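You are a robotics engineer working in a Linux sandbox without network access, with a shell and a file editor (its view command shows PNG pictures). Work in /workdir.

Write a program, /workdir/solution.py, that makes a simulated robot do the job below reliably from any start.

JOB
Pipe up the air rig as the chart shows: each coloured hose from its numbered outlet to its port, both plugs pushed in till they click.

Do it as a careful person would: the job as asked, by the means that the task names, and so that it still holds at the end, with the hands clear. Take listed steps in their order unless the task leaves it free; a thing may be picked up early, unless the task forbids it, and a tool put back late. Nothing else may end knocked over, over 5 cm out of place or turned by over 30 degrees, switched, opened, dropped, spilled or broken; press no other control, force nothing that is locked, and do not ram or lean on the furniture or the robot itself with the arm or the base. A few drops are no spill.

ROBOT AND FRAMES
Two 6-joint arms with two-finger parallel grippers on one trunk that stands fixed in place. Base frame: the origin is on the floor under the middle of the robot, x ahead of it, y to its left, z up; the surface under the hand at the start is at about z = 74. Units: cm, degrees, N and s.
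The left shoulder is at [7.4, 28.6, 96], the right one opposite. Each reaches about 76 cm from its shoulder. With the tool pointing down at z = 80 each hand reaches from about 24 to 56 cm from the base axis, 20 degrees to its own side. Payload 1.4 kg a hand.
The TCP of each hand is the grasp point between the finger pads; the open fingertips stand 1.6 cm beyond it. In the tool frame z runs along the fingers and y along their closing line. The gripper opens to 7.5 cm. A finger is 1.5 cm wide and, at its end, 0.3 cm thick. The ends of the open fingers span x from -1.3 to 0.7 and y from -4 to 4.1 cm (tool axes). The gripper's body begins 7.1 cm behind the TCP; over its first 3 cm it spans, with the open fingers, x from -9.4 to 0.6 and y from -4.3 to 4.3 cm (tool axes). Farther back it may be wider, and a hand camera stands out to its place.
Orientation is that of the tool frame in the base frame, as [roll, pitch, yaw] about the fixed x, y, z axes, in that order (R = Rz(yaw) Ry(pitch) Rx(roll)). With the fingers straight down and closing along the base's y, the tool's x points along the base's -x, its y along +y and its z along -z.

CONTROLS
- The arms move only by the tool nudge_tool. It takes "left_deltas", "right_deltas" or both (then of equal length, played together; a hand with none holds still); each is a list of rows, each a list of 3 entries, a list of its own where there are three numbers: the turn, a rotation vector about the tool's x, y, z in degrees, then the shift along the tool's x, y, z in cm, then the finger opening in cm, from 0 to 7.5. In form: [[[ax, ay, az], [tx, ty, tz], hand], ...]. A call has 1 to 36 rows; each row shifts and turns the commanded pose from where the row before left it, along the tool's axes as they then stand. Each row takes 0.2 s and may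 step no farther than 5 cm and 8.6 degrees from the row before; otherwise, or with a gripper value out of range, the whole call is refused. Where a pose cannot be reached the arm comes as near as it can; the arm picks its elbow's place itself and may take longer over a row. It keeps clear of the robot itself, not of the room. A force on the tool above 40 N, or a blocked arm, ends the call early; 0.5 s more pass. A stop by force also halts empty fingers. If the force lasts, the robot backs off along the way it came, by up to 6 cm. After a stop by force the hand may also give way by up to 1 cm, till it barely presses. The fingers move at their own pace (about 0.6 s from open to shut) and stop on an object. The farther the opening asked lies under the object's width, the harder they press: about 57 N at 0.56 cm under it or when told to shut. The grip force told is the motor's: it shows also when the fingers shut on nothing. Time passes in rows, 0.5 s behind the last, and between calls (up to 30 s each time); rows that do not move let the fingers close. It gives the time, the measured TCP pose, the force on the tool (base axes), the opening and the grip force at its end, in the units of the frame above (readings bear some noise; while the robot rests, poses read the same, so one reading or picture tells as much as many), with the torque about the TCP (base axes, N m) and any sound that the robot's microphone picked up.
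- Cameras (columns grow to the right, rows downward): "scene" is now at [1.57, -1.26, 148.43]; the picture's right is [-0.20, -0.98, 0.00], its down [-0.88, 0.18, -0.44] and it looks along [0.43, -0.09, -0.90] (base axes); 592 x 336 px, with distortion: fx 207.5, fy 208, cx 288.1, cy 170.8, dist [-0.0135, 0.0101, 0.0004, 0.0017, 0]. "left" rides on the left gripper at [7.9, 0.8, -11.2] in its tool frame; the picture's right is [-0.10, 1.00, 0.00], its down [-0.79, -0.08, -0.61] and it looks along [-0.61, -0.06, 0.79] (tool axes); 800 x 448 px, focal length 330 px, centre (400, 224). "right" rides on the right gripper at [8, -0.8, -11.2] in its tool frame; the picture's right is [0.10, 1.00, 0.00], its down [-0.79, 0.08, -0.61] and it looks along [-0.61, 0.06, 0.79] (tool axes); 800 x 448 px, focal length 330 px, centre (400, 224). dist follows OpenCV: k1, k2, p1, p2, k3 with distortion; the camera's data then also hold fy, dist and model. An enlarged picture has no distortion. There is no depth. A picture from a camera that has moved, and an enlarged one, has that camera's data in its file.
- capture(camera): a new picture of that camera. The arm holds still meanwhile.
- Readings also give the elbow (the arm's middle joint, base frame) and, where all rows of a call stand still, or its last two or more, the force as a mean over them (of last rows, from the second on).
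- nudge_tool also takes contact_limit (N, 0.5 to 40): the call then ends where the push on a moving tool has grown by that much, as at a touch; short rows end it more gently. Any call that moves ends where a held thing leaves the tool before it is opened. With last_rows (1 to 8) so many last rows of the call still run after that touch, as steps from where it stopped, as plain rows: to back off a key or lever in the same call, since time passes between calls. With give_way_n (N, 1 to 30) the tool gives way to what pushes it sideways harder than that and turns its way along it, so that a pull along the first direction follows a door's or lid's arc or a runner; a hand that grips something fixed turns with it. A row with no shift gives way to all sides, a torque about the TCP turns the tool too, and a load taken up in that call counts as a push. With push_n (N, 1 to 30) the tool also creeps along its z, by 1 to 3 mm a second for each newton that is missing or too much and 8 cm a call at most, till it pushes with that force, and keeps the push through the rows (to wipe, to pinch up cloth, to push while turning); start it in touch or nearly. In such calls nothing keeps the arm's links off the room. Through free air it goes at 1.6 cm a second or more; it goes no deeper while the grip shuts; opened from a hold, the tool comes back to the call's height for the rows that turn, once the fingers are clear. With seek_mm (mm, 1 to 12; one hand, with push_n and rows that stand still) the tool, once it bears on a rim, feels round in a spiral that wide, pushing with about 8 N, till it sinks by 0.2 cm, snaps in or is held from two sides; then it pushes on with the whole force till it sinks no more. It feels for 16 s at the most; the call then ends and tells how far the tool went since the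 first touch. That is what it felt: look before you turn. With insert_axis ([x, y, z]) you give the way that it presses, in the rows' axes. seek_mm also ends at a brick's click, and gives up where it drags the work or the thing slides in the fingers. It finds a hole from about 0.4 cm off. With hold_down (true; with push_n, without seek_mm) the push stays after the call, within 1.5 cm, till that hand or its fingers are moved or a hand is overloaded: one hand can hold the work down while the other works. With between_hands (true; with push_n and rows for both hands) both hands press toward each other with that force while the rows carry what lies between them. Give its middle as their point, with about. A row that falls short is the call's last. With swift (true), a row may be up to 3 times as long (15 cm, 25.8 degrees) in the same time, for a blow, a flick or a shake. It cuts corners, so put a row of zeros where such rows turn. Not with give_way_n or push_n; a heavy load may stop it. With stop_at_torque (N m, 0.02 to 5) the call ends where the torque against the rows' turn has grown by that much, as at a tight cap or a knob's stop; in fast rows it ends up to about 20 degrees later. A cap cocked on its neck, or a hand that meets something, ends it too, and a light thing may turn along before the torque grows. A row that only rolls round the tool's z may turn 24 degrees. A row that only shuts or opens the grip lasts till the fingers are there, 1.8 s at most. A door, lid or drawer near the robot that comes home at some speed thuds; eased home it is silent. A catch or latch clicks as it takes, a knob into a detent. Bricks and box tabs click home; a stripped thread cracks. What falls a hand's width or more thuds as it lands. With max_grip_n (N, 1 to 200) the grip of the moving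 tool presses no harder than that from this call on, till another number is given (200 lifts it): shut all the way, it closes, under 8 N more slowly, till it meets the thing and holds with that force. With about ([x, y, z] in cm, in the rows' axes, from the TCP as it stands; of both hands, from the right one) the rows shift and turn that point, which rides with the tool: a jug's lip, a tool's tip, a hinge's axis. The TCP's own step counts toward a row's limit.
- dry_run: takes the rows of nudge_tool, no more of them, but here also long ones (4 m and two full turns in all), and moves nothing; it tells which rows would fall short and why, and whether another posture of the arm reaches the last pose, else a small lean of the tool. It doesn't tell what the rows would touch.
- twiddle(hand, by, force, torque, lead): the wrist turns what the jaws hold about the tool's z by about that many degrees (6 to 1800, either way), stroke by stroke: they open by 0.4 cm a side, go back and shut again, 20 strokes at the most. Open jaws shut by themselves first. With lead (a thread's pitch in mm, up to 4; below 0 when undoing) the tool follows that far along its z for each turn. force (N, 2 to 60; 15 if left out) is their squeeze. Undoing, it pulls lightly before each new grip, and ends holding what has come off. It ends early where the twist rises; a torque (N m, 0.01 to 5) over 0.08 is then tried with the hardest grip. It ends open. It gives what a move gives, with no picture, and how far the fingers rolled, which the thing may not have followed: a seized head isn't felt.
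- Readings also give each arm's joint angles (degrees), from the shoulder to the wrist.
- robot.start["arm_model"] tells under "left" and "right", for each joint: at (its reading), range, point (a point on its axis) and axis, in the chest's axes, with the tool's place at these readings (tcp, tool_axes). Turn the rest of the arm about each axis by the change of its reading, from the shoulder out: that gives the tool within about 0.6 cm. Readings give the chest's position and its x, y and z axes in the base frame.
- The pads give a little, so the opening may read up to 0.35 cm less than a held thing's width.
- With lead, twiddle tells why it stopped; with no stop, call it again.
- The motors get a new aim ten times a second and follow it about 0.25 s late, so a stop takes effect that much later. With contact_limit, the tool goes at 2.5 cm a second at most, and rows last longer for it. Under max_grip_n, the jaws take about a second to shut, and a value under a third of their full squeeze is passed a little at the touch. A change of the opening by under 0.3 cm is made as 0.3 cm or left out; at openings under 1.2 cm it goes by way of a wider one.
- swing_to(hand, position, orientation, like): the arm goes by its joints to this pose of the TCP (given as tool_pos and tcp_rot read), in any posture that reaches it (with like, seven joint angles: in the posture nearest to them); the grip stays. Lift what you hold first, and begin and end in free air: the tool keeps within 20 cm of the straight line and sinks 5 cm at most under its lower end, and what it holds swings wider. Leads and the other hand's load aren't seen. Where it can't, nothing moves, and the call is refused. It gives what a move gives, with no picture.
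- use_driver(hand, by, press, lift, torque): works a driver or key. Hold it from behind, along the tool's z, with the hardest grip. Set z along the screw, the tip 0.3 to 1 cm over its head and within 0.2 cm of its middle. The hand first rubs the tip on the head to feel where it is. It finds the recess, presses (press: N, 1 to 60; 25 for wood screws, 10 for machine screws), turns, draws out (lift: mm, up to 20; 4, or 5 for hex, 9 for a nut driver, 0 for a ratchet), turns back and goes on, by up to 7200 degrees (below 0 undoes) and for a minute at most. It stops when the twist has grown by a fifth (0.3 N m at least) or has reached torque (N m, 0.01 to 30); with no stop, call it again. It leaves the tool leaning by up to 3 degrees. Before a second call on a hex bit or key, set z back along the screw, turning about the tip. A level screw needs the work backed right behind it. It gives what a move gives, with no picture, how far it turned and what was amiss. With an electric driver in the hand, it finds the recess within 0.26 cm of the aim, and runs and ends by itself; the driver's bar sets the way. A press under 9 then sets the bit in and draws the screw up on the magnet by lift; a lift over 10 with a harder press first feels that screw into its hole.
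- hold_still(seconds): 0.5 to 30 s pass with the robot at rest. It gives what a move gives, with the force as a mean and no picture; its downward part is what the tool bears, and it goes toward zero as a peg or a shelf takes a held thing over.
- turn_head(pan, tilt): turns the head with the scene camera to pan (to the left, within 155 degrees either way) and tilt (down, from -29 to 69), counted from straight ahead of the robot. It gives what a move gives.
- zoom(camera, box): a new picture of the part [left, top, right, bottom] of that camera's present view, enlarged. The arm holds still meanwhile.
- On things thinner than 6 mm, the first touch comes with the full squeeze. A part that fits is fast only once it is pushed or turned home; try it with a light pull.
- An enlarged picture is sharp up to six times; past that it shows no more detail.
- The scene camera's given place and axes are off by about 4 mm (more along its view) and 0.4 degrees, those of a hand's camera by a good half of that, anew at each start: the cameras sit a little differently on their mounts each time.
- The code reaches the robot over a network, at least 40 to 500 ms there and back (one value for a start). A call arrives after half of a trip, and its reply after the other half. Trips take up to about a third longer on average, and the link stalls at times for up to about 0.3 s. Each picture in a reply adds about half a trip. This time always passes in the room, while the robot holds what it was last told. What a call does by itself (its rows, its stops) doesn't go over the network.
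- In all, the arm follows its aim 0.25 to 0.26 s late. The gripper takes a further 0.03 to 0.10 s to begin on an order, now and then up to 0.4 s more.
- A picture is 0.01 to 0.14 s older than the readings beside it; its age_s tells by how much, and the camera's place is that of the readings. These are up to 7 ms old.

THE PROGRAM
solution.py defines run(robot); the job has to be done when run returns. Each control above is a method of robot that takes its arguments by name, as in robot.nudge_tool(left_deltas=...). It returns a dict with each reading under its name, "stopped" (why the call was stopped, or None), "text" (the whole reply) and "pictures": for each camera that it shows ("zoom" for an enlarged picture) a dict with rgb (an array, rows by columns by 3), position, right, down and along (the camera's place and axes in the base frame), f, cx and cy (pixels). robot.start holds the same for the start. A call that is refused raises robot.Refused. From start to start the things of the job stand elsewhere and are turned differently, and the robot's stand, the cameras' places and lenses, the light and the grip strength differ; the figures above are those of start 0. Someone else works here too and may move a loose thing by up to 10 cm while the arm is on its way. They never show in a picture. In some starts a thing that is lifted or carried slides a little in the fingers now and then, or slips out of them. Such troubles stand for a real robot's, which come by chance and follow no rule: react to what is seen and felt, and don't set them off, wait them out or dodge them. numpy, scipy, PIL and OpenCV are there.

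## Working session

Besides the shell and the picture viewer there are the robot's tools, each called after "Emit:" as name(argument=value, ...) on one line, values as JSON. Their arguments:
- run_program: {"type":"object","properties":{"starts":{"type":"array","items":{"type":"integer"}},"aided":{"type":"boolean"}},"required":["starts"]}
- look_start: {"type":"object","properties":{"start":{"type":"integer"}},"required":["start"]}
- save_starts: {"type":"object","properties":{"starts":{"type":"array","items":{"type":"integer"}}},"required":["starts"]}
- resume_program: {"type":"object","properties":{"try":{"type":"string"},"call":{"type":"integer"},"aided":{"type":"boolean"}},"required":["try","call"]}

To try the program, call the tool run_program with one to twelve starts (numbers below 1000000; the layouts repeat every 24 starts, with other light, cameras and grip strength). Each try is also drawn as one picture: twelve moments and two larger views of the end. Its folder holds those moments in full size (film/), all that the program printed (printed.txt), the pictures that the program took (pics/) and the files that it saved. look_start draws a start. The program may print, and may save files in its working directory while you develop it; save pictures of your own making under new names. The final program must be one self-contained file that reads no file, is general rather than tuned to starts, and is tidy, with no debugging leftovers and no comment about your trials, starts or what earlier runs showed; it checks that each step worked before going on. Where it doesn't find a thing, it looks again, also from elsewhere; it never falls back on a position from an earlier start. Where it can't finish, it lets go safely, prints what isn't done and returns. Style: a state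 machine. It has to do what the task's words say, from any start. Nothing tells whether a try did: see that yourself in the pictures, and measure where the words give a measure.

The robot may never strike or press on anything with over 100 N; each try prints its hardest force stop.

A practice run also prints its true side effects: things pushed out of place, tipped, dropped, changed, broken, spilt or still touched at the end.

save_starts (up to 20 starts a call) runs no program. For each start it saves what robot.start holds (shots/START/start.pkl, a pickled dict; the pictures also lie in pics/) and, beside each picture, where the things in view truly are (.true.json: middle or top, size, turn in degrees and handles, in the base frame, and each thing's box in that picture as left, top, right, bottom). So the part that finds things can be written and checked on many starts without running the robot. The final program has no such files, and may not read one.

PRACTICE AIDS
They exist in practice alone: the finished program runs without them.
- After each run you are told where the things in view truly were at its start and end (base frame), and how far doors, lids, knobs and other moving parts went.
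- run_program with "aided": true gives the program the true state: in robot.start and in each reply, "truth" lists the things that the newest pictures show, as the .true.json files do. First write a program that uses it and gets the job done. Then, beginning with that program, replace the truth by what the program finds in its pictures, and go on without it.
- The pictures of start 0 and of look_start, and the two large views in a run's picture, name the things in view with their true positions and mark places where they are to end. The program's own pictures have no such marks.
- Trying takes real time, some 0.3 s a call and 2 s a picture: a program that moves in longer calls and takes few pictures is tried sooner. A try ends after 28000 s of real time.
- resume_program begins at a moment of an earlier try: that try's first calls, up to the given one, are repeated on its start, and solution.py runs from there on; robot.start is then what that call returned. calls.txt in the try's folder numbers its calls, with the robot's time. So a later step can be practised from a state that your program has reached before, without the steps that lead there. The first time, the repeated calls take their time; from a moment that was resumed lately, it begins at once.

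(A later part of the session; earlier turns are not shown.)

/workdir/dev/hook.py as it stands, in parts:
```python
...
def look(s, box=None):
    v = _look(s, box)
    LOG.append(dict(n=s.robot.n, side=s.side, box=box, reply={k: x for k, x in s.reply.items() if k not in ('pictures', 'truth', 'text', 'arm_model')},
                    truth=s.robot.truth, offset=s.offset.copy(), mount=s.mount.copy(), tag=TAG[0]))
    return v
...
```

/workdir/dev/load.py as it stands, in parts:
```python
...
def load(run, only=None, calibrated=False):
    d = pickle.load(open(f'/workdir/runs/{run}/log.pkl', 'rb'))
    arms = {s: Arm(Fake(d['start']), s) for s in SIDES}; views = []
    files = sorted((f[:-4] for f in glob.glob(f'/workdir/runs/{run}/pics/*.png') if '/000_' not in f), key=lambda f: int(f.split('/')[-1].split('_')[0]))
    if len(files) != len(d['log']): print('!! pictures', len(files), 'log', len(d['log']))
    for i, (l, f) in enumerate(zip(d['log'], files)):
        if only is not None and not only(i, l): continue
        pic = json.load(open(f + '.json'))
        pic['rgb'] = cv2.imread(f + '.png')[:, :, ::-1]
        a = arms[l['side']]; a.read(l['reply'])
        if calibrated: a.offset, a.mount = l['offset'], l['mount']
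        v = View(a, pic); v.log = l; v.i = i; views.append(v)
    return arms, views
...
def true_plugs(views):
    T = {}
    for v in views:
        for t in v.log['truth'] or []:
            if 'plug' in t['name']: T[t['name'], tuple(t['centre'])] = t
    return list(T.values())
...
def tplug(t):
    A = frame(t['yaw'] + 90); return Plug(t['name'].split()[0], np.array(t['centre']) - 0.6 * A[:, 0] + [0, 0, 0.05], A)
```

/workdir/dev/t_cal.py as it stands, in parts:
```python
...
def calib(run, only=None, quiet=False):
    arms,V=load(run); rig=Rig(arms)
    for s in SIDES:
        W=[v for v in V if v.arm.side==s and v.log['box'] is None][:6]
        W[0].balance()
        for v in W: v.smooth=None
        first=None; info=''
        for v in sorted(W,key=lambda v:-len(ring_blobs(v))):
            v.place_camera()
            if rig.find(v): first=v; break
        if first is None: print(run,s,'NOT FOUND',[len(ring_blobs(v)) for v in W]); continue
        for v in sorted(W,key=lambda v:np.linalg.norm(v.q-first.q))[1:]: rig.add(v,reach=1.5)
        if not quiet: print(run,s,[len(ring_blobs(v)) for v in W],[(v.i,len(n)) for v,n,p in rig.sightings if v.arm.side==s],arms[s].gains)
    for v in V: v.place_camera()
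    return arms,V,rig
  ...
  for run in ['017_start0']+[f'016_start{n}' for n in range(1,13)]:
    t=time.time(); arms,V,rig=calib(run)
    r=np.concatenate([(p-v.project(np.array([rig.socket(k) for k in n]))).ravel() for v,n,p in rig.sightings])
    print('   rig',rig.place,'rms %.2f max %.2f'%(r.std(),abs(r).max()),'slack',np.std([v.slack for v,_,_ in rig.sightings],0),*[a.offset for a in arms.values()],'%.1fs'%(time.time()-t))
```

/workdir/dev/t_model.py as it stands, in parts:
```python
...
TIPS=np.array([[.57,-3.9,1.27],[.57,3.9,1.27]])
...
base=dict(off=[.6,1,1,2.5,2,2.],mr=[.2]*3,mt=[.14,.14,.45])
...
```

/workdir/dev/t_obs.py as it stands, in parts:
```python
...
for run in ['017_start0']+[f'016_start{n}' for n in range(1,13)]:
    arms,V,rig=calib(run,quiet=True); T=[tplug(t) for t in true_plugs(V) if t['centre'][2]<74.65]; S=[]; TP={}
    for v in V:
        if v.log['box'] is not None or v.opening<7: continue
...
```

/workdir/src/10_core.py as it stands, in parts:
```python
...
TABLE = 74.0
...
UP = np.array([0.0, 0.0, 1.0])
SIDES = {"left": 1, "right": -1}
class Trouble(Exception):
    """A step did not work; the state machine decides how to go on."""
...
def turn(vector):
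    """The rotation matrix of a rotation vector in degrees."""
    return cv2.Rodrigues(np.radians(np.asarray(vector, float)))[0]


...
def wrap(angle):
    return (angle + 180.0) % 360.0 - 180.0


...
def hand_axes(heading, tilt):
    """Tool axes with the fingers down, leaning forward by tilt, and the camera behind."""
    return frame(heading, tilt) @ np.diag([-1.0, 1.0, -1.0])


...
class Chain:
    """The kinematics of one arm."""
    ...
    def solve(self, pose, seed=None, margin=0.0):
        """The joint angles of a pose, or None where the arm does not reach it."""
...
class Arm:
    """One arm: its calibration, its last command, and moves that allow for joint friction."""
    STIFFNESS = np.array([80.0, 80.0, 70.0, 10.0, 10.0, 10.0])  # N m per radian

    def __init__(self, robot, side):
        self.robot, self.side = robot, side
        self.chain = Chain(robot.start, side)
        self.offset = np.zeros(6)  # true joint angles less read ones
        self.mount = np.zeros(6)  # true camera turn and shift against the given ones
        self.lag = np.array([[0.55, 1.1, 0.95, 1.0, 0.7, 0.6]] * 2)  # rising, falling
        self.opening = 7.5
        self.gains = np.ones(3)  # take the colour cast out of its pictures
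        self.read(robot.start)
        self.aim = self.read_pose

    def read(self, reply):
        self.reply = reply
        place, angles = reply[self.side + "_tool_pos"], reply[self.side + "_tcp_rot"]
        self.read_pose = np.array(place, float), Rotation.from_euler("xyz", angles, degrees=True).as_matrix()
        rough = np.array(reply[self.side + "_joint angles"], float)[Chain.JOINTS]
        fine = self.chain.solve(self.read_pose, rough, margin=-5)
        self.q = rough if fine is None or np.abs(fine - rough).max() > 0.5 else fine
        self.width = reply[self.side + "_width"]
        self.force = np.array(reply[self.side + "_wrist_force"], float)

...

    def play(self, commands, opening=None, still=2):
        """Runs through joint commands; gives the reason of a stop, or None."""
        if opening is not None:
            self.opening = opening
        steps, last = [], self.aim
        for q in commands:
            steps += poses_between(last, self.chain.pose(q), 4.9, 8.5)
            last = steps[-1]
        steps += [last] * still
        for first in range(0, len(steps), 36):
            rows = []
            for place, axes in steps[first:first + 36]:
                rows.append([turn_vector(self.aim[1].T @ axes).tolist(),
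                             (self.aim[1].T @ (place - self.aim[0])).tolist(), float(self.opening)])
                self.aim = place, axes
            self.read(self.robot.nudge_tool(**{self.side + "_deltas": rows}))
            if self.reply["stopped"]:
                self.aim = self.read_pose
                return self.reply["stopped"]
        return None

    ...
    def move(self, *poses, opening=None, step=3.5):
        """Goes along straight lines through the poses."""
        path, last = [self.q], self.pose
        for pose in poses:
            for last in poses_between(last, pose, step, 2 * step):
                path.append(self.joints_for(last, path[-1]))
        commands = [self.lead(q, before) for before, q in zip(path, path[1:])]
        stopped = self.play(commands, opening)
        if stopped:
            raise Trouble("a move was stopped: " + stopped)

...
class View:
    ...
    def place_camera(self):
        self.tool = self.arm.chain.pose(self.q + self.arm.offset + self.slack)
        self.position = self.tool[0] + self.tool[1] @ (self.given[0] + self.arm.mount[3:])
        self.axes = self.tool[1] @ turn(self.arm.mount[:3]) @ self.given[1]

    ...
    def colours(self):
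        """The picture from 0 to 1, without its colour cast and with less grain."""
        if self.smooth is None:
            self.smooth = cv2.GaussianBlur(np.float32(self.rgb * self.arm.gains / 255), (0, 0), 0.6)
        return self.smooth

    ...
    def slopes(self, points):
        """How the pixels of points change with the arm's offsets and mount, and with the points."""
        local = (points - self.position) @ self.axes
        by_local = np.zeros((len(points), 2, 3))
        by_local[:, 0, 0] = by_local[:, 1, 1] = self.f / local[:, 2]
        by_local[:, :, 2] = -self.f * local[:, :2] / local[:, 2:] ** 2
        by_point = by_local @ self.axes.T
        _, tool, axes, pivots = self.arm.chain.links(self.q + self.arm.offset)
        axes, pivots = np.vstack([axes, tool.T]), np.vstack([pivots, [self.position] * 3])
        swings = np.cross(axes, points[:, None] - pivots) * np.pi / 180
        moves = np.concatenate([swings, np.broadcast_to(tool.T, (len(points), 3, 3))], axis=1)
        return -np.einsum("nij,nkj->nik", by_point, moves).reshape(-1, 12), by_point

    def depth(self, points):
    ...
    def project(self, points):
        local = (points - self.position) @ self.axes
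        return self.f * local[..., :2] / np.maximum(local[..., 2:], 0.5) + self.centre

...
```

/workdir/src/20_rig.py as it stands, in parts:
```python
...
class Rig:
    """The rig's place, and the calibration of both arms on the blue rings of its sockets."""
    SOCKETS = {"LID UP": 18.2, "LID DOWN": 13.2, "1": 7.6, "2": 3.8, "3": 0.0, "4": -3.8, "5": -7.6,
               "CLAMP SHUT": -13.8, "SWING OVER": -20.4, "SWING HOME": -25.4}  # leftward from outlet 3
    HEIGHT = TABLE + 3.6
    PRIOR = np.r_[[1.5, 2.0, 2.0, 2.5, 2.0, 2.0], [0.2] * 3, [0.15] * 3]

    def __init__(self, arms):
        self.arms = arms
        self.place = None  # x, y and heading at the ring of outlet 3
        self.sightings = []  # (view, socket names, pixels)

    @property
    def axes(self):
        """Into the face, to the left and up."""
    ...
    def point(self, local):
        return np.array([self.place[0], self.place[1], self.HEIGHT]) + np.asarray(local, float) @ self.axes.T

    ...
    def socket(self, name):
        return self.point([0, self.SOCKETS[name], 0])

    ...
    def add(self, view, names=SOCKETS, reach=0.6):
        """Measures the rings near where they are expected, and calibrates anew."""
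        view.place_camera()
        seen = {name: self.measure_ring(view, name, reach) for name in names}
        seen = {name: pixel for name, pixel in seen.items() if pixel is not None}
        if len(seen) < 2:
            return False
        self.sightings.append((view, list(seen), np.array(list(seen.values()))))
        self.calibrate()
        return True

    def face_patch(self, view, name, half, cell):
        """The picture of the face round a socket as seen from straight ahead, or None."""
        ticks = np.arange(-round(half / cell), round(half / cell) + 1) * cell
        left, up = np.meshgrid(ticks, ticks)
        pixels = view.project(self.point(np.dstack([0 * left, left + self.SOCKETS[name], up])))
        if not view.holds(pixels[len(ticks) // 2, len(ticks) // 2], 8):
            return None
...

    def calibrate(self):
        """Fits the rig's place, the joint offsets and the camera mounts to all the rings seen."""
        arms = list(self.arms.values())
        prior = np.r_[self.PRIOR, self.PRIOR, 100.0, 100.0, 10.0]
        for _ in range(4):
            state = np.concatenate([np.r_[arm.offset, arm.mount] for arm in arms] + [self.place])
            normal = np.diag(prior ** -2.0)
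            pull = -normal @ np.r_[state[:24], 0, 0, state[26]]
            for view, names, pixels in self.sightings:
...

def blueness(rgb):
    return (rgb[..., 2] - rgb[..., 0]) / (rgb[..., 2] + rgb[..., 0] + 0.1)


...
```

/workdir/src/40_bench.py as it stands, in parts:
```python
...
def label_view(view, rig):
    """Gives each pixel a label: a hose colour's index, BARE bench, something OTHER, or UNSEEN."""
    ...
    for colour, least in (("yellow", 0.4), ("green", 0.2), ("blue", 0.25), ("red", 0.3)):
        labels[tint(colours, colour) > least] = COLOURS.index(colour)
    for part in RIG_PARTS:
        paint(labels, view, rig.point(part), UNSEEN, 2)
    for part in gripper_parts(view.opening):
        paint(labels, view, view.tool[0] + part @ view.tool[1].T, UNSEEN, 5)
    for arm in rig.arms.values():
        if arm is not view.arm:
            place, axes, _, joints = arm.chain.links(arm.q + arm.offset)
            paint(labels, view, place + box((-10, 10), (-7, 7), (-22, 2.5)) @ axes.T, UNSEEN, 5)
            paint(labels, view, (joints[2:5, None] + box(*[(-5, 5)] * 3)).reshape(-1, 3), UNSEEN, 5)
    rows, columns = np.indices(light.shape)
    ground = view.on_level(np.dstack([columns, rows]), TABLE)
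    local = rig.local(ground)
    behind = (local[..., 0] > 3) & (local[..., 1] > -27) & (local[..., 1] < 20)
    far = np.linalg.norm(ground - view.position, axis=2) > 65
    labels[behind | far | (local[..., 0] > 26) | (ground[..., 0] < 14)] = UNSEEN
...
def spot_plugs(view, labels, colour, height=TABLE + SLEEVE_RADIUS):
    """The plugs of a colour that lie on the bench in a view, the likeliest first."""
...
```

```bash
cd /workdir
python - <<'E'
s=open('/workdir/src/10_core.py').read()
s=s.replace('''    STIFFNESS = np.array([80.0, 80.0, 70.0, 10.0, 10.0, 10.0])  # N m per radian
''','''    STIFFNESS = np.array([80.0, 80.0, 70.0, 10.0, 10.0, 10.0])  # N m per radian
    BACKLASH = np.array([0.16, 0.0, 0.0, 0.0, 0.17, 0.0])  # either way, in the joints that bear no weight
''')
s=s.replace('''        self.mount = np.zeros(6)  # true camera turn and shift against the given ones
        self.lag = np.array([[0.55, 1.1, 0.95, 1.0, 0.7, 0.6]] * 2)  # rising, falling
''','''        self.mount = np.zeros(6)  # true camera turn and shift against the given ones
        self.base = np.zeros(3)  # true place of the whole arm against the given one
        self.lag = np.array([[0.7, 1.1, 0.95, 1.0, 0.85, 0.6]] * 2)  # behind a rising, a falling command
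        self.q = np.array(robot.start[side + "_joint angles"], float)[Chain.JOINTS]
''')
a=s.index('    def read(self, reply):');b=s.index('    def play(')
s=s[:a]+'''    def read(self, reply, via=()):
        """Takes the readings of a reply, after a move by way of these joint angles."""
        self.reply = reply
        place, angles = reply[self.side + "_tool_pos"], reply[self.side + "_tcp_rot"]
        self.read_pose = np.array(place, float), Rotation.from_euler("xyz", angles, degrees=True).as_matrix()
        rough = np.array(reply[self.side + "_joint angles"], float)[Chain.JOINTS]
        fine = self.chain.solve(self.read_pose, rough, margin=-5)
        for motors in [*via, rough if fine is None or np.abs(fine - rough).max() > 0.5 else fine]:
            self.q = np.clip(self.q, motors - self.BACKLASH, motors + self.BACKLASH)
        self.width = reply[self.side + "_width"]
        self.force = np.array(reply[self.side + "_wrist_force"], float)

    def links(self, q):
        """The tool's true place and axes, and the joints' axes and places, at these joint readings."""
        place, tool, axes, points = self.chain.links(q + self.offset)
        return place + self.base, tool, axes, points + self.base

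    @property
    def pose(self):
        return self.links(self.q)[:2]

    def reaches(self, pose, margin=5.0):
        """Whether the arm takes this pose with room to spare in every joint."""
        q = self.chain.solve((pose[0] - self.base, pose[1]), margin=margin)
        return q is not None and q[2] > 30

    def joints_for(self, pose, seed=None):
        """The joint readings at which the tool truly has this pose."""
        q = self.chain.solve((pose[0] - self.base, pose[1]), (self.q if seed is None else seed) + self.offset, -3)
        if q is None:
            raise Trouble("a pose is out of reach")
        return q - self.offset

    def strain(self, q, point, force):
        """How far the commands must lead the joints for a point of the tool to push with a force."""
        place, tool, axes, points = self.links(q)
        return np.degrees(np.cross(axes, (place + tool @ point - points) / 100) @ force / self.STIFFNESS)

'''+s[b:]
s=s.replace("def play(self, commands, opening=None, still=2):","def play(self, commands, opening=None, still=2, via=()):")
s=s.replace("""self.read(self.robot.nudge_tool(**{self.side + "_deltas": rows}))""","""self.read(self.robot.nudge_tool(**{self.side + "_deltas": rows}), via)""")
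s=s.replace("stopped = self.play(commands, opening)\n","stopped = self.play(commands, opening, via=path[1:-1])\n")
s=s.replace("self.tool = self.arm.chain.pose(self.q + self.arm.offset + self.slack)","self.tool = self.arm.links(self.q + self.slack)[:2]")
s=s.replace("_, tool, axes, pivots = self.arm.chain.links(self.q + self.arm.offset)","_, tool, axes, pivots = self.arm.links(self.q)")
s=s.replace("""        axes, pivots = np.vstack([axes, tool.T]), np.vstack([pivots, [self.position] * 3])
        swings = np.cross(axes, points[:, None] - pivots) * np.pi / 180
        moves = np.concatenate([swings, np.broadcast_to(tool.T, (len(points), 3, 3))], axis=1)
        return -np.einsum("nij,nkj->nik", by_point, moves).reshape(-1, 12), by_point
""","""        axes, pivots = np.vstack([axes, self.axes.T]), np.vstack([pivots, [self.position] * 3])
        swings = np.cross(axes, points[:, None] - pivots) * np.pi / 180
        shifts = np.broadcast_to(np.vstack([self.axes.T, np.eye(3)]), (len(points), 6, 3))
        return -np.einsum("nij,nkj->nik", by_point, np.hstack([swings, shifts])).reshape(-1, 15), by_point
""").replace("_, tool, axes, pivots = self.arm.links","_, _, axes, pivots = self.arm.links").replace("with the arm's offsets and mount, and","with the arm's offsets, mount and base, and")
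s=s.replace("""(self.given[0] + self.arm.mount[3:])
        self.axes = self.tool[1] @ turn(self.arm.mount[:3]) @ self.given[1]""","""(self.given[0] + self.given[1] @ self.arm.mount[3:])
        self.axes = self.tool[1] @ self.given[1] @ turn(self.arm.mount[:3])""")
open('/workdir/src/10_core.py','w').write(s)

s=open('/workdir/src/20_rig.py').read()
s=s.replace("""    PRIOR = np.r_[[1.5, 2.0, 2.0, 2.5, 2.0, 2.0], [0.2] * 3, [0.15] * 3]
""","""    # how far an arm may be off: its joints, its camera's turn and shift, its base
    PRIOR = np.r_[[0.5, 0.5, 0.5, 2.5, 2.0, 2.5], [0.22] * 3, [0.15, 0.15, 0.45], [0.8, 0.3, 0.2]]
    FINGERTIPS = np.array([[0.57, -3.9, 1.27], [0.57, 3.9, 1.27]])  # as measure_fingertips sees them, tool axes
""").replace("HEIGHT = TABLE + 3.6","HEIGHT = TABLE + 3.55")
s=s.replace("""        self.sightings = []  # (view, socket names, pixels)
""","""        self.sightings = []  # (view, socket names, pixels)
        self.fingertips = []  # (view, pixels)
""")
a=s.index('    def calibrate(self):');b=s.index('def blueness')
s=s[:a]+'''    def measure_fingertips(self, views):
        """Finds the open fingers' ends in views of one camera; they tell how it sits on the hand."""
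        view = views[0]
        light = np.percentile([other.colours.max(axis=2) for other in views], 70, axis=0).astype(np.float32)
        pixels = []
        for pixel in np.int32(view.project(view.tool[0] + self.FINGERTIPS @ view.tool[1].T)):
            (left, top), (right, bottom) = pixel - 28, pixel + 28
            window = cv2.resize(light[top:bottom, left:right], None, fx=4, fy=4, interpolation=cv2.INTER_CUBIC)
            dark, bright = np.percentile(window, [3, 70])
            _, blobs, stats, _ = cv2.connectedComponentsWithStats(np.uint8(window < (dark + bright) / 2))
            finger = np.argwhere(blobs == 1 + stats[1:, cv2.CC_STAT_AREA].argmax())
            if dark > 0.6 * bright or finger[0, 0] == 0:
                return False
            pixels.append((finger[:960, ::-1].mean(axis=0) + 0.5) / 4 - 0.5 + [left, top])
        self.fingertips.append((view, np.array(pixels)))
        return True

    def calibrate(self):
        """Fits the rig's place and the errors of both arms to all the rings and fingertips seen."""
        arms = list(self.arms.values())
        prior = np.r_[self.PRIOR, self.PRIOR, 100.0, 100.0, 10.0]
        for _ in range(4):
            state = np.concatenate([np.r_[arm.offset, arm.mount, arm.base] for arm in arms] + [self.place])
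            normal = np.diag(prior ** -2.0)
            pull = -normal @ np.r_[state[:30], 0, 0, state[32]]
            for view, pixels in self.fingertips:
                view.place_camera()
                points = view.tool[0] + self.FINGERTIPS @ view.tool[1].T
                slopes = np.zeros((4, 33))
                slopes[:, 15 * arms.index(view.arm) + 6:][:, :6] = view.slopes(points)[0][:, 6:12]
                normal += slopes.T @ slopes / 0.7 ** 2
                pull += slopes.T @ (pixels - view.project(points)).ravel() / 0.7 ** 2
            for view, names, pixels in self.sightings:
                points = np.array([self.socket(name) for name in names])
                view.slack = np.zeros(6)
                view.place_camera()
                miss = (pixels - view.project(points)).ravel()
                by_arm, by_point = view.slopes(points)
                slopes = np.zeros((len(miss), 33))
                slopes[:, 15 * arms.index(view.arm):][:, :15] = by_arm
                slopes[:, 30:32] = by_point[:, :, :2].reshape(-1, 2)
                swing = np.cross(UP, points - self.point([0, 0, 0])) * np.pi / 180
                slopes[:, 32] = np.einsum("nij,nj->ni", by_point, swing).ravel()
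                by_slack = by_arm[:, :6] * self.SLACK
                loose = by_slack @ by_slack.T
                noise = np.full(len(miss), 0.25 ** 2)
                left_over = noise * np.linalg.solve(loose + np.diag(noise), miss)
                weight = np.linalg.inv(loose + np.diag(noise + left_over ** 2))
                normal += slopes.T @ weight @ slopes
                pull += slopes.T @ weight @ miss
                view.slack = self.SLACK * (by_slack.T @ weight @ miss)
            change = np.linalg.solve(normal, pull)
            state += change
            for arm, errors in zip(arms, state[:30].reshape(2, 15)):
                arm.offset, arm.mount, arm.base = np.split(errors, [6, 12])
            self.place = state[30:]
            if np.abs(change).max() < 0.02:
                break
        for view, _, _ in self.sightings:
            view.place_camera()


'''+s[b:]
s=s.replace("    FINGERTIPS =","    SLACK = np.array([0.15, 0.08, 0.08, 0.15, 0.15, 0.15])  # and each joint in one picture\n    FINGERTIPS =")
s=s.replace("""        self.sightings.append((view, list(seen), np.array(list(seen.values()))))
        self.calibrate()
        return True
""","""        self.sightings.append((view, list(seen), np.array(list(seen.values()))))
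        self.calibrate()
        good = [name for name in seen if np.linalg.norm(view.project(self.socket(name)) - seen[name]) < 1.2]
        if len(good) < len(seen):
            self.sightings.pop()
            if len(good) >= 2:
                self.sightings.append((view, good, np.array([seen[name] for name in good])))
            self.calibrate()
        return len(good) >= 2
""")
open('/workdir/src/20_rig.py','w').write(s)
s=open('/workdir/src/40_bench.py').read()
s=s.replace("arm.chain.links(arm.q + arm.offset)","arm.links(arm.q)")
open('/workdir/src/40_bench.py','w').write(s)
s=open('/workdir/dev/t_cal.py').read()
s=s.replace("        first=None","        if not rig.measure_fingertips(W[:5]): print('NO TIPS')\n        first=None")
a=s.index("    print('   rig'")
s=s[:a]+'''    T=[tplug(t) for t in true_plugs(V) if t['centre'][2]<74.65]; E=[]
    for v in V[:13]:
        if v.log['box'] is not None: continue
        o=arms['right' if v.arm.side=='left' else 'left']; o.q=o.chain.solve((np.array([27,38*SIDES[o.side],97.]),hand_axes(0,5)))
        lab=label_view(v,rig)
        for c in ('red','blue','yellow','green'):
            for p in spot_plugs(v,lab,c):
                t=min((t for t in T if t.colour==c),key=lambda t:np.linalg.norm(t.place-p.place),default=None)
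                if t and p.score>0.45 and np.linalg.norm(t.place-p.place)<3: E.append(np.r_[(p.place-t.place)[:2],wrap(p.heading-t.heading)])
    print(run,'rig',rig.place,'rms %.2f max %.2f'%(r.std(),abs(r).max()),len(rig.sightings),'E',np.mean(E,0),np.std(E,0),*[a.mount[3:] for a in arms.values()])
'''
s=s.replace("calib(run)\n","calib(run,quiet=True)\n")
open('/workdir/dev/t_cal.py','w').write(s)
s=open('/workdir/dev/load.py').read()
s=s.replace("a.offset, a.mount = l['offset'], l['mount']","a.offset, a.mount, a.base, a.gains, a.q = l['offset'], l['mount'], l['base'], l['gains'], l['q']")
open('/workdir/dev/load.py','w').write(s)
s=open('/workdir/dev/hook.py').read()
s=s.replace("mount=s.mount.copy(),","mount=s.mount.copy(), base=s.base.copy(), gains=s.gains.copy(), q=s.q.copy(),")
open('/workdir/dev/hook.py','w').write(s)
E
cd dev; OMP_NUM_THREADS=1 python t_cal.py
```

```text
017_start0 rig [47.59 -4.44 -0.24] rms 0.05 max 0.19 10 E [-0.85 -0.02 -0.42] [0.14 0.08 1.68] [-0.01 -0.15 -0.29] [-0.24  0.07 -0.03]
016_start1 rig [47.    5.65  0.1 ] rms 0.05 max 0.17 10 E [-1.42 -0.02  0.12] [0.1  0.08 0.97] [0.05 0.16 0.49] [ 0.17 -0.26 -0.31]
016_start2 rig [47.71  5.12 -0.6 ] rms 0.04 max 0.18 10 E [-0.85 -0.43 -0.35] [0.15 0.13 0.77] [0.07 0.06 0.09] [ 0.18 -0.13  0.05]
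016_start3 rig [53.57 10.54  0.03] rms 0.05 max 0.26 12 E [ 0.16 -0.05  0.03] [0.07 0.06 0.85] [-0.08 -0.04 -0.12] [ 0.29 -0.07 -0.18]
016_start4 rig [48.66  5.43 -0.36] rms 0.05 max 0.34 11 E [ 0.18 -0.19 -0.58] [0.09 0.12 1.04] [-0.15  0.05  0.19] [-0.03  0.03 -0.14]
016_start5 rig [47.37 -0.33 -0.91] rms 0.04 max 0.17 10 E [-1.   -0.77 -1.36] [0.28 0.26 1.44] [0.08 0.1  0.29] [ 0.14  0.07 -0.58]
016_start6 rig [52.8  10.02 -0.53] rms 0.04 max 0.14 12 E [-0.65 -0.53 -0.37] [0.16 0.11 1.57] [-0.09 -0.2  -0.75] [-0.05  0.24  0.45]
016_start7 rig [53.33 15.33 -0.04] rms 0.04 max 0.16 11 E [-0.04 -0.27 -0.04] [0.09 0.07 0.61] [0.23 0.01 0.9 ] [-0.   -0.11 -0.44]
016_start8 rig [52.5   5.58 -0.13] rms 0.05 max 0.20 12 E [-0.93 -0.01  0.21] [0.05 0.07 0.59] [ 0.02  0.1  -0.24] [ 0.16  0.18 -0.12]
016_start9 rig [53.37  0.24 -0.16] rms 0.03 max 0.12 12 E [-0.11 -0.36 -3.7 ] [ 0.29  0.11 43.76] [-0.14 -0.17 -0.1 ] [-0.13 -0.06  0.2 ]
016_start10 rig [53.92  6.13  0.42] rms 0.05 max 0.23 12 E [0.54 0.47 0.91] [0.14 0.07 1.52] [-0.13 -0.21 -0.38] [-0.12  0.02 -0.12]
016_start11 rig [47.39  5.68 -0.05] rms 0.04 max 0.13 10 E [-1.03  0.05  0.05] [0.05 0.05 1.09] [ 0.13 -0.02 -0.26] [-0.19 -0.21  0.21]
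016_start12 rig [52.56 15.64  0.04] rms 0.04 max 0.16 11 E [-0.86  0.03 -0.67] [0.09 0.12 1.71] [-0.12 -0.3   0.29] [-0.07 -0.1   0.02]
```

```bash
cd /workdir && ls . src dev runs | head -120 && cat src/10_core.py
```

```text
.:
dev
pics
runs
shots
solution.py
src
start0
v

dev:
ba0.pkl
base.py
exp_geo.py
exp_survey.py
fric.py
fric2.py
geo1.py
geo2.py
geo3.py
hook.py
lay.py
load.py
obs.pkl
reach.py
sheet.py
sight.pkl
t_cal.py
t_geom.py
t_grip.py
t_m2.py
t_model.py
t_obs.py
t_plug.py
t_spot.py

runs:
002_start1
004_start0
005_start0
006_start0
007_start0
008_start0
009_start0
010_start0
011_start0
012_start0
013_start0
014_start0
015_start0
016_start1
016_start10
016_start11
016_start12
016_start2
016_start3
016_start4
016_start5
016_start6
016_start7
016_start8
016_start9
017_start0

src:
10_core.py
20_rig.py
30_plug.py
40_bench.py
"""Pipes up the air rig as its chart shows.

Units are cm, degrees and N; places are in the base frame unless said otherwise.
"""
import itertools

import cv2
import numpy as np
from scipy.optimize import least_squares, linear_sum_assignment
from scipy.spatial.transform import Rotation

TABLE = 74.0
BENCH_TINT = np.array([1.05, 1.02, 0.93])
UP = np.array([0.0, 0.0, 1.0])
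SIDES = {"left": 1, "right": -1}


class Trouble(Exception):
    """A step did not work; the state machine decides how to go on."""


# ---------------------------------------------------------------- geometry

def turn(vector):
    """The rotation matrix of a rotation vector in degrees."""
    return cv2.Rodrigues(np.radians(np.asarray(vector, float)))[0]


def turn_vector(matrix):
    return Rotation.from_matrix(matrix).as_rotvec(degrees=True)


def unit(vector):
    return vector / (np.linalg.norm(vector, axis=-1, keepdims=True) + 1e-12)


def wrap(angle):
    return (angle + 180.0) % 360.0 - 180.0


def level(heading):
    """The level unit vector with this heading."""
    return np.array([np.cos(np.radians(heading)), np.sin(np.radians(heading)), 0.0])


def heading_of(vector):
    return np.degrees(np.arctan2(vector[1], vector[0]))


def frame(heading, pitch=0.0):
    """Axes whose x has this heading and rises by this pitch."""
    return turn([0, 0, heading]) @ turn([0, -pitch, 0])


def hand_axes(heading, tilt):
    """Tool axes with the fingers down, leaning forward by tilt, and the camera behind."""
    return frame(heading, tilt) @ np.diag([-1.0, 1.0, -1.0])


def poses_between(start, end, step, angle):
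    """Evenly spaced poses after start, up to and with end."""
    swing = turn_vector(start[1].T @ end[1])
    shift = end[0] - start[0]
    count = max(1, int(np.ceil(max(np.linalg.norm(shift) / step, np.linalg.norm(swing) / angle))))
    return [(start[0] + shift * k / count, start[1] @ turn(swing * k / count)) for k in range(1, count + 1)]


class Chain:
    """The kinematics of one arm."""
    JOINTS = [0, 1, 3, 4, 5, 6]

    def __init__(self, start, side):
        model = start["arm_model"][side]
        chest = np.array(start["chest position"], float)
        self.side = side
        self.at = np.array(model["at"], float)[self.JOINTS]
        self.range = np.array(model["range"], float)[self.JOINTS]
        self.axes = unit(np.array(model["axis"], float)[self.JOINTS])
        self.points = np.array(model["point"], float)[self.JOINTS] + chest
        self.tcp = np.array(model["tcp"], float) + chest
        self.tool = Rotation.from_matrix(np.array(model["tool_axes"], float).T).as_matrix()

    def links(self, q):
        """The tool's place and axes, and every joint's axis and a point on it."""
        rotation, shift = np.eye(3), np.zeros(3)
        axes, points = np.empty((6, 3)), np.empty((6, 3))
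        for j in range(6):
            axes[j], points[j] = rotation @ self.axes[j], rotation @ self.points[j] + shift
            rotation = rotation @ turn(self.axes[j] * (q[j] - self.at[j]))
            shift = points[j] - rotation @ self.points[j]
        return rotation @ self.tcp + shift, rotation @ self.tool, axes, points

    def pose(self, q):
        return self.links(q)[:2]

    def solve(self, pose, seed=None, margin=0.0):
        """The joint angles of a pose, or None where the arm does not reach it."""
        if seed is None:
            swing = -SIDES[self.side] * heading_of(pose[0] - self.points[0])
            seed = [swing, 45, 90, 40, 90, swing]
        q = np.array(seed, float)
        for _ in range(25):
            place, rotation, axes, points = self.links(q)
            error = np.r_[pose[0] - place, 20 * np.radians(turn_vector(pose[1] @ rotation.T))]
            if np.abs(error).max() < 1e-3:
                inside = (q >= self.range[:, 0] + margin) & (q <= self.range[:, 1] - margin)
                return q if inside.all() else None
            jacobian = np.vstack([np.cross(axes, place - points).T, 20 * axes.T])
            change = np.linalg.solve(jacobian.T @ jacobian + 1e-3 * np.eye(6), jacobian.T @ error)
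            q += np.degrees(change) * min(1.0, 0.35 / np.abs(change).max())
        return None


# ---------------------------------------------------------------- arms

class Arm:
    """One arm: its calibration, its last command, and moves that allow for joint friction."""
    STIFFNESS = np.array([80.0, 80.0, 70.0, 10.0, 10.0, 10.0])  # N m per radian
    BACKLASH = np.array([0.16, 0.0, 0.0, 0.0, 0.17, 0.0])  # either way, in the joints that bear no weight

    def __init__(self, robot, side):
        self.robot, self.side = robot, side
        self.chain = Chain(robot.start, side)
        self.offset = np.zeros(6)  # true joint angles less read ones
        self.mount = np.zeros(6)  # true camera turn and shift against the given ones
        self.base = np.zeros(3)  # true place of the whole arm against the given one
        self.lag = np.array([[0.7, 1.1, 0.95, 1.0, 0.85, 0.6]] * 2)  # behind a rising, a falling command
        self.q = np.array(robot.start[side + "_joint angles"], float)[Chain.JOINTS]
        self.opening = 7.5
        self.gains = np.ones(3)  # take the colour cast out of its pictures
        self.read(robot.start)
        self.aim = self.read_pose

    def read(self, reply, via=()):
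        """Takes the readings of a reply, after a move by way of these joint angles."""
        self.reply = reply
        place, angles = reply[self.side + "_tool_pos"], reply[self.side + "_tcp_rot"]
        self.read_pose = np.array(place, float), Rotation.from_euler("xyz", angles, degrees=True).as_matrix()
        rough = np.array(reply[self.side + "_joint angles"], float)[Chain.JOINTS]
        fine = self.chain.solve(self.read_pose, rough, margin=-5)
        for motors in [*via, rough if fine is None or np.abs(fine - rough).max() > 0.5 else fine]:
            self.q = np.clip(self.q, motors - self.BACKLASH, motors + self.BACKLASH)
        self.width = reply[self.side + "_width"]
        self.force = np.array(reply[self.side + "_wrist_force"], float)

    def links(self, q):
        """The tool's true place and axes, and the joints' axes and places, at these joint readings."""
        place, tool, axes, points = self.chain.links(q + self.offset)
        return place + self.base, tool, axes, points + self.base

    @property
    def pose(self):
        return self.links(self.q)[:2]

    def reaches(self, pose, margin=5.0):
        """Whether the arm takes this pose with room to spare in every joint."""
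        q = self.chain.solve((pose[0] - self.base, pose[1]), margin=margin)
        return q is not None and q[2] > 30

    def joints_for(self, pose, seed=None):
        """The joint readings at which the tool truly has this pose."""
        q = self.chain.solve((pose[0] - self.base, pose[1]), (self.q if seed is None else seed) + self.offset, -3)
        if q is None:
            raise Trouble("a pose is out of reach")
        return q - self.offset

    def strain(self, q, point, force):
        """How far the commands must lead the joints for a point of the tool to push with a force."""
        place, tool, axes, points = self.links(q)
        return np.degrees(np.cross(axes, (place + tool @ point - points) / 100) @ force / self.STIFFNESS)

    def play(self, commands, opening=None, still=2, via=()):
        """Runs through joint commands; gives the reason of a stop, or None."""
        if opening is not None:
            self.opening = opening
        steps, last = [], self.aim
        for q in commands:
            steps += poses_between(last, self.chain.pose(q), 4.9, 8.5)
            last = steps[-1]
        steps += [last] * still
        for first in range(0, len(steps), 36):
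            rows = []
            for place, axes in steps[first:first + 36]:
                rows.append([turn_vector(self.aim[1].T @ axes).tolist(),
                             (self.aim[1].T @ (place - self.aim[0])).tolist(), float(self.opening)])
                self.aim = place, axes
            self.read(self.robot.nudge_tool(**{self.side + "_deltas": rows}), via)
            if self.reply["stopped"]:
                self.aim = self.read_pose
                return self.reply["stopped"]
        return None

    def lead(self, target, origin):
        """The command that brings each joint from origin to target against its friction."""
        way = target - origin
        moved = target + np.where(way > 0, self.lag[0], -self.lag[1])
        return np.where(np.abs(way) > 0.06, moved, origin + (self.lag[0] - self.lag[1]) / 2)

    def move(self, *poses, opening=None, step=3.5):
        """Goes along straight lines through the poses."""
        path, last = [self.q], self.pose
        for pose in poses:
            for last in poses_between(last, pose, step, 2 * step):
                path.append(self.joints_for(last, path[-1]))
        commands = [self.lead(q, before) for before, q in zip(path, path[1:])]
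        stopped = self.play(commands, opening, via=path[1:-1])
        if stopped:
            raise Trouble("a move was stopped: " + stopped)

    def settle(self, pose, point=np.zeros(3), within=0.08, tries=5):
        """Corrects until a point of the tool is where the pose puts it; gives the error left."""
        for attempt in range(tries + 1):
            place, axes = self.pose
            error = np.linalg.norm(place + axes @ point - pose[0] - pose[1] @ point)
            if attempt == tries or (error < within and np.linalg.norm(turn_vector(axes.T @ pose[1])) < 0.8):
                return error
            before, target = self.q, self.joints_for(pose)
            command = self.lead(target, before)
            stopped = self.play([command])
            if stopped:
                raise Trouble("a move was stopped: " + stopped)
            for j in np.flatnonzero(np.abs(target - before) > 0.06):
                way = np.sign(target[j] - before[j])
                lag = self.lag[0 if way > 0 else 1]
                if (self.q[j] - before[j]) * way > 0.05:
                    lag[j] += 0.6 * ((command[j] - self.q[j]) * way - lag[j])
                else:
                    lag[j] += 0.1
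            self.lag = np.clip(self.lag, 0.1, 2.5)

    def look(self, box=None):
        """A picture from this hand's camera, enlarged if a box is given."""
        if box is None:
            return View(self, self.robot.capture(camera=self.side)["pictures"][self.side])
        return View(self, self.robot.zoom(camera=self.side, box=[int(round(b)) for b in box])["pictures"]["zoom"])


class View:
    """A picture from a hand camera, placed by the arm's present calibration."""

    def __init__(self, arm, picture):
        self.arm, self.q, self.opening = arm, arm.q.copy(), arm.width
        self.rgb = np.ascontiguousarray(picture["rgb"], np.uint8)
        self.smooth = None
        self.f, self.centre = float(picture["f"]), np.array([picture["cx"], picture["cy"]], float) - 0.5
        place, axes = arm.read_pose
        given = Rotation.from_matrix(np.array([picture[k] for k in ("right", "down", "along")], float).T)
        self.given = axes.T @ (np.array(picture["position"], float) - place), axes.T @ given.as_matrix()
        self.slack = np.zeros(6)  # this picture's own share of the joint errors
        self.place_camera()

    def place_camera(self):
        self.tool = self.arm.links(self.q + self.slack)[:2]
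        self.position = self.tool[0] + self.tool[1] @ (self.given[0] + self.given[1] @ self.arm.mount[3:])
        self.axes = self.tool[1] @ self.given[1] @ turn(self.arm.mount[:3])

    @property
    def colours(self):
        """The picture from 0 to 1, without its colour cast and with less grain."""
        if self.smooth is None:
            self.smooth = cv2.GaussianBlur(np.float32(self.rgb * self.arm.gains / 255), (0, 0), 0.6)
        return self.smooth

    def sample(self, pixels, picture=None):
        """The picture's values at a two-dimensional array of pixels."""
        picture = self.colours if picture is None else picture
        return cv2.remap(picture, np.float32(pixels), None, cv2.INTER_LINEAR, borderMode=cv2.BORDER_REPLICATE)

    def balance(self):
        """Sets the camera's gains by the bench top, which fills the near half of this picture."""
        bench = np.median(self.rgb[:170, 100:700].reshape(-1, 3), axis=0)
        self.arm.gains = BENCH_TINT * bench.mean() / bench
        self.smooth = None

    def slopes(self, points):
        """How the pixels of points change with the arm's offsets, mount and base, and with the points."""
        local = (points - self.position) @ self.axes
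        by_local = np.zeros((len(points), 2, 3))
        by_local[:, 0, 0] = by_local[:, 1, 1] = self.f / local[:, 2]
        by_local[:, :, 2] = -self.f * local[:, :2] / local[:, 2:] ** 2
        by_point = by_local @ self.axes.T
        _, _, axes, pivots = self.arm.links(self.q)
        axes, pivots = np.vstack([axes, self.axes.T]), np.vstack([pivots, [self.position] * 3])
        swings = np.cross(axes, points[:, None] - pivots) * np.pi / 180
        shifts = np.broadcast_to(np.vstack([self.axes.T, np.eye(3)]), (len(points), 6, 3))
        return -np.einsum("nij,nkj->nik", by_point, np.hstack([swings, shifts])).reshape(-1, 15), by_point

    def depth(self, points):
        return (points - self.position) @ self.axes[:, 2]

    def project(self, points):
        local = (points - self.position) @ self.axes
        return self.f * local[..., :2] / np.maximum(local[..., 2:], 0.5) + self.centre

    def rays(self, pixels):
        flat = (np.asarray(pixels, float) - self.centre) / self.f
        return np.concatenate([flat, np.ones_like(flat[..., :1])], axis=-1) @ self.axes.T

    def on_level(self, pixels, height):
        """Where the rays of pixels meet a level plane."""
        rays = self.rays(pixels)
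        return self.position + rays * (height - self.position[2]) / np.minimum(rays[..., 2:], -1e-3)

    def holds(self, pixels, border=0):
        size = np.array(self.rgb.shape[1::-1])
        return ((pixels >= border) & (pixels <= size - 1 - border)).all(axis=-1)
```

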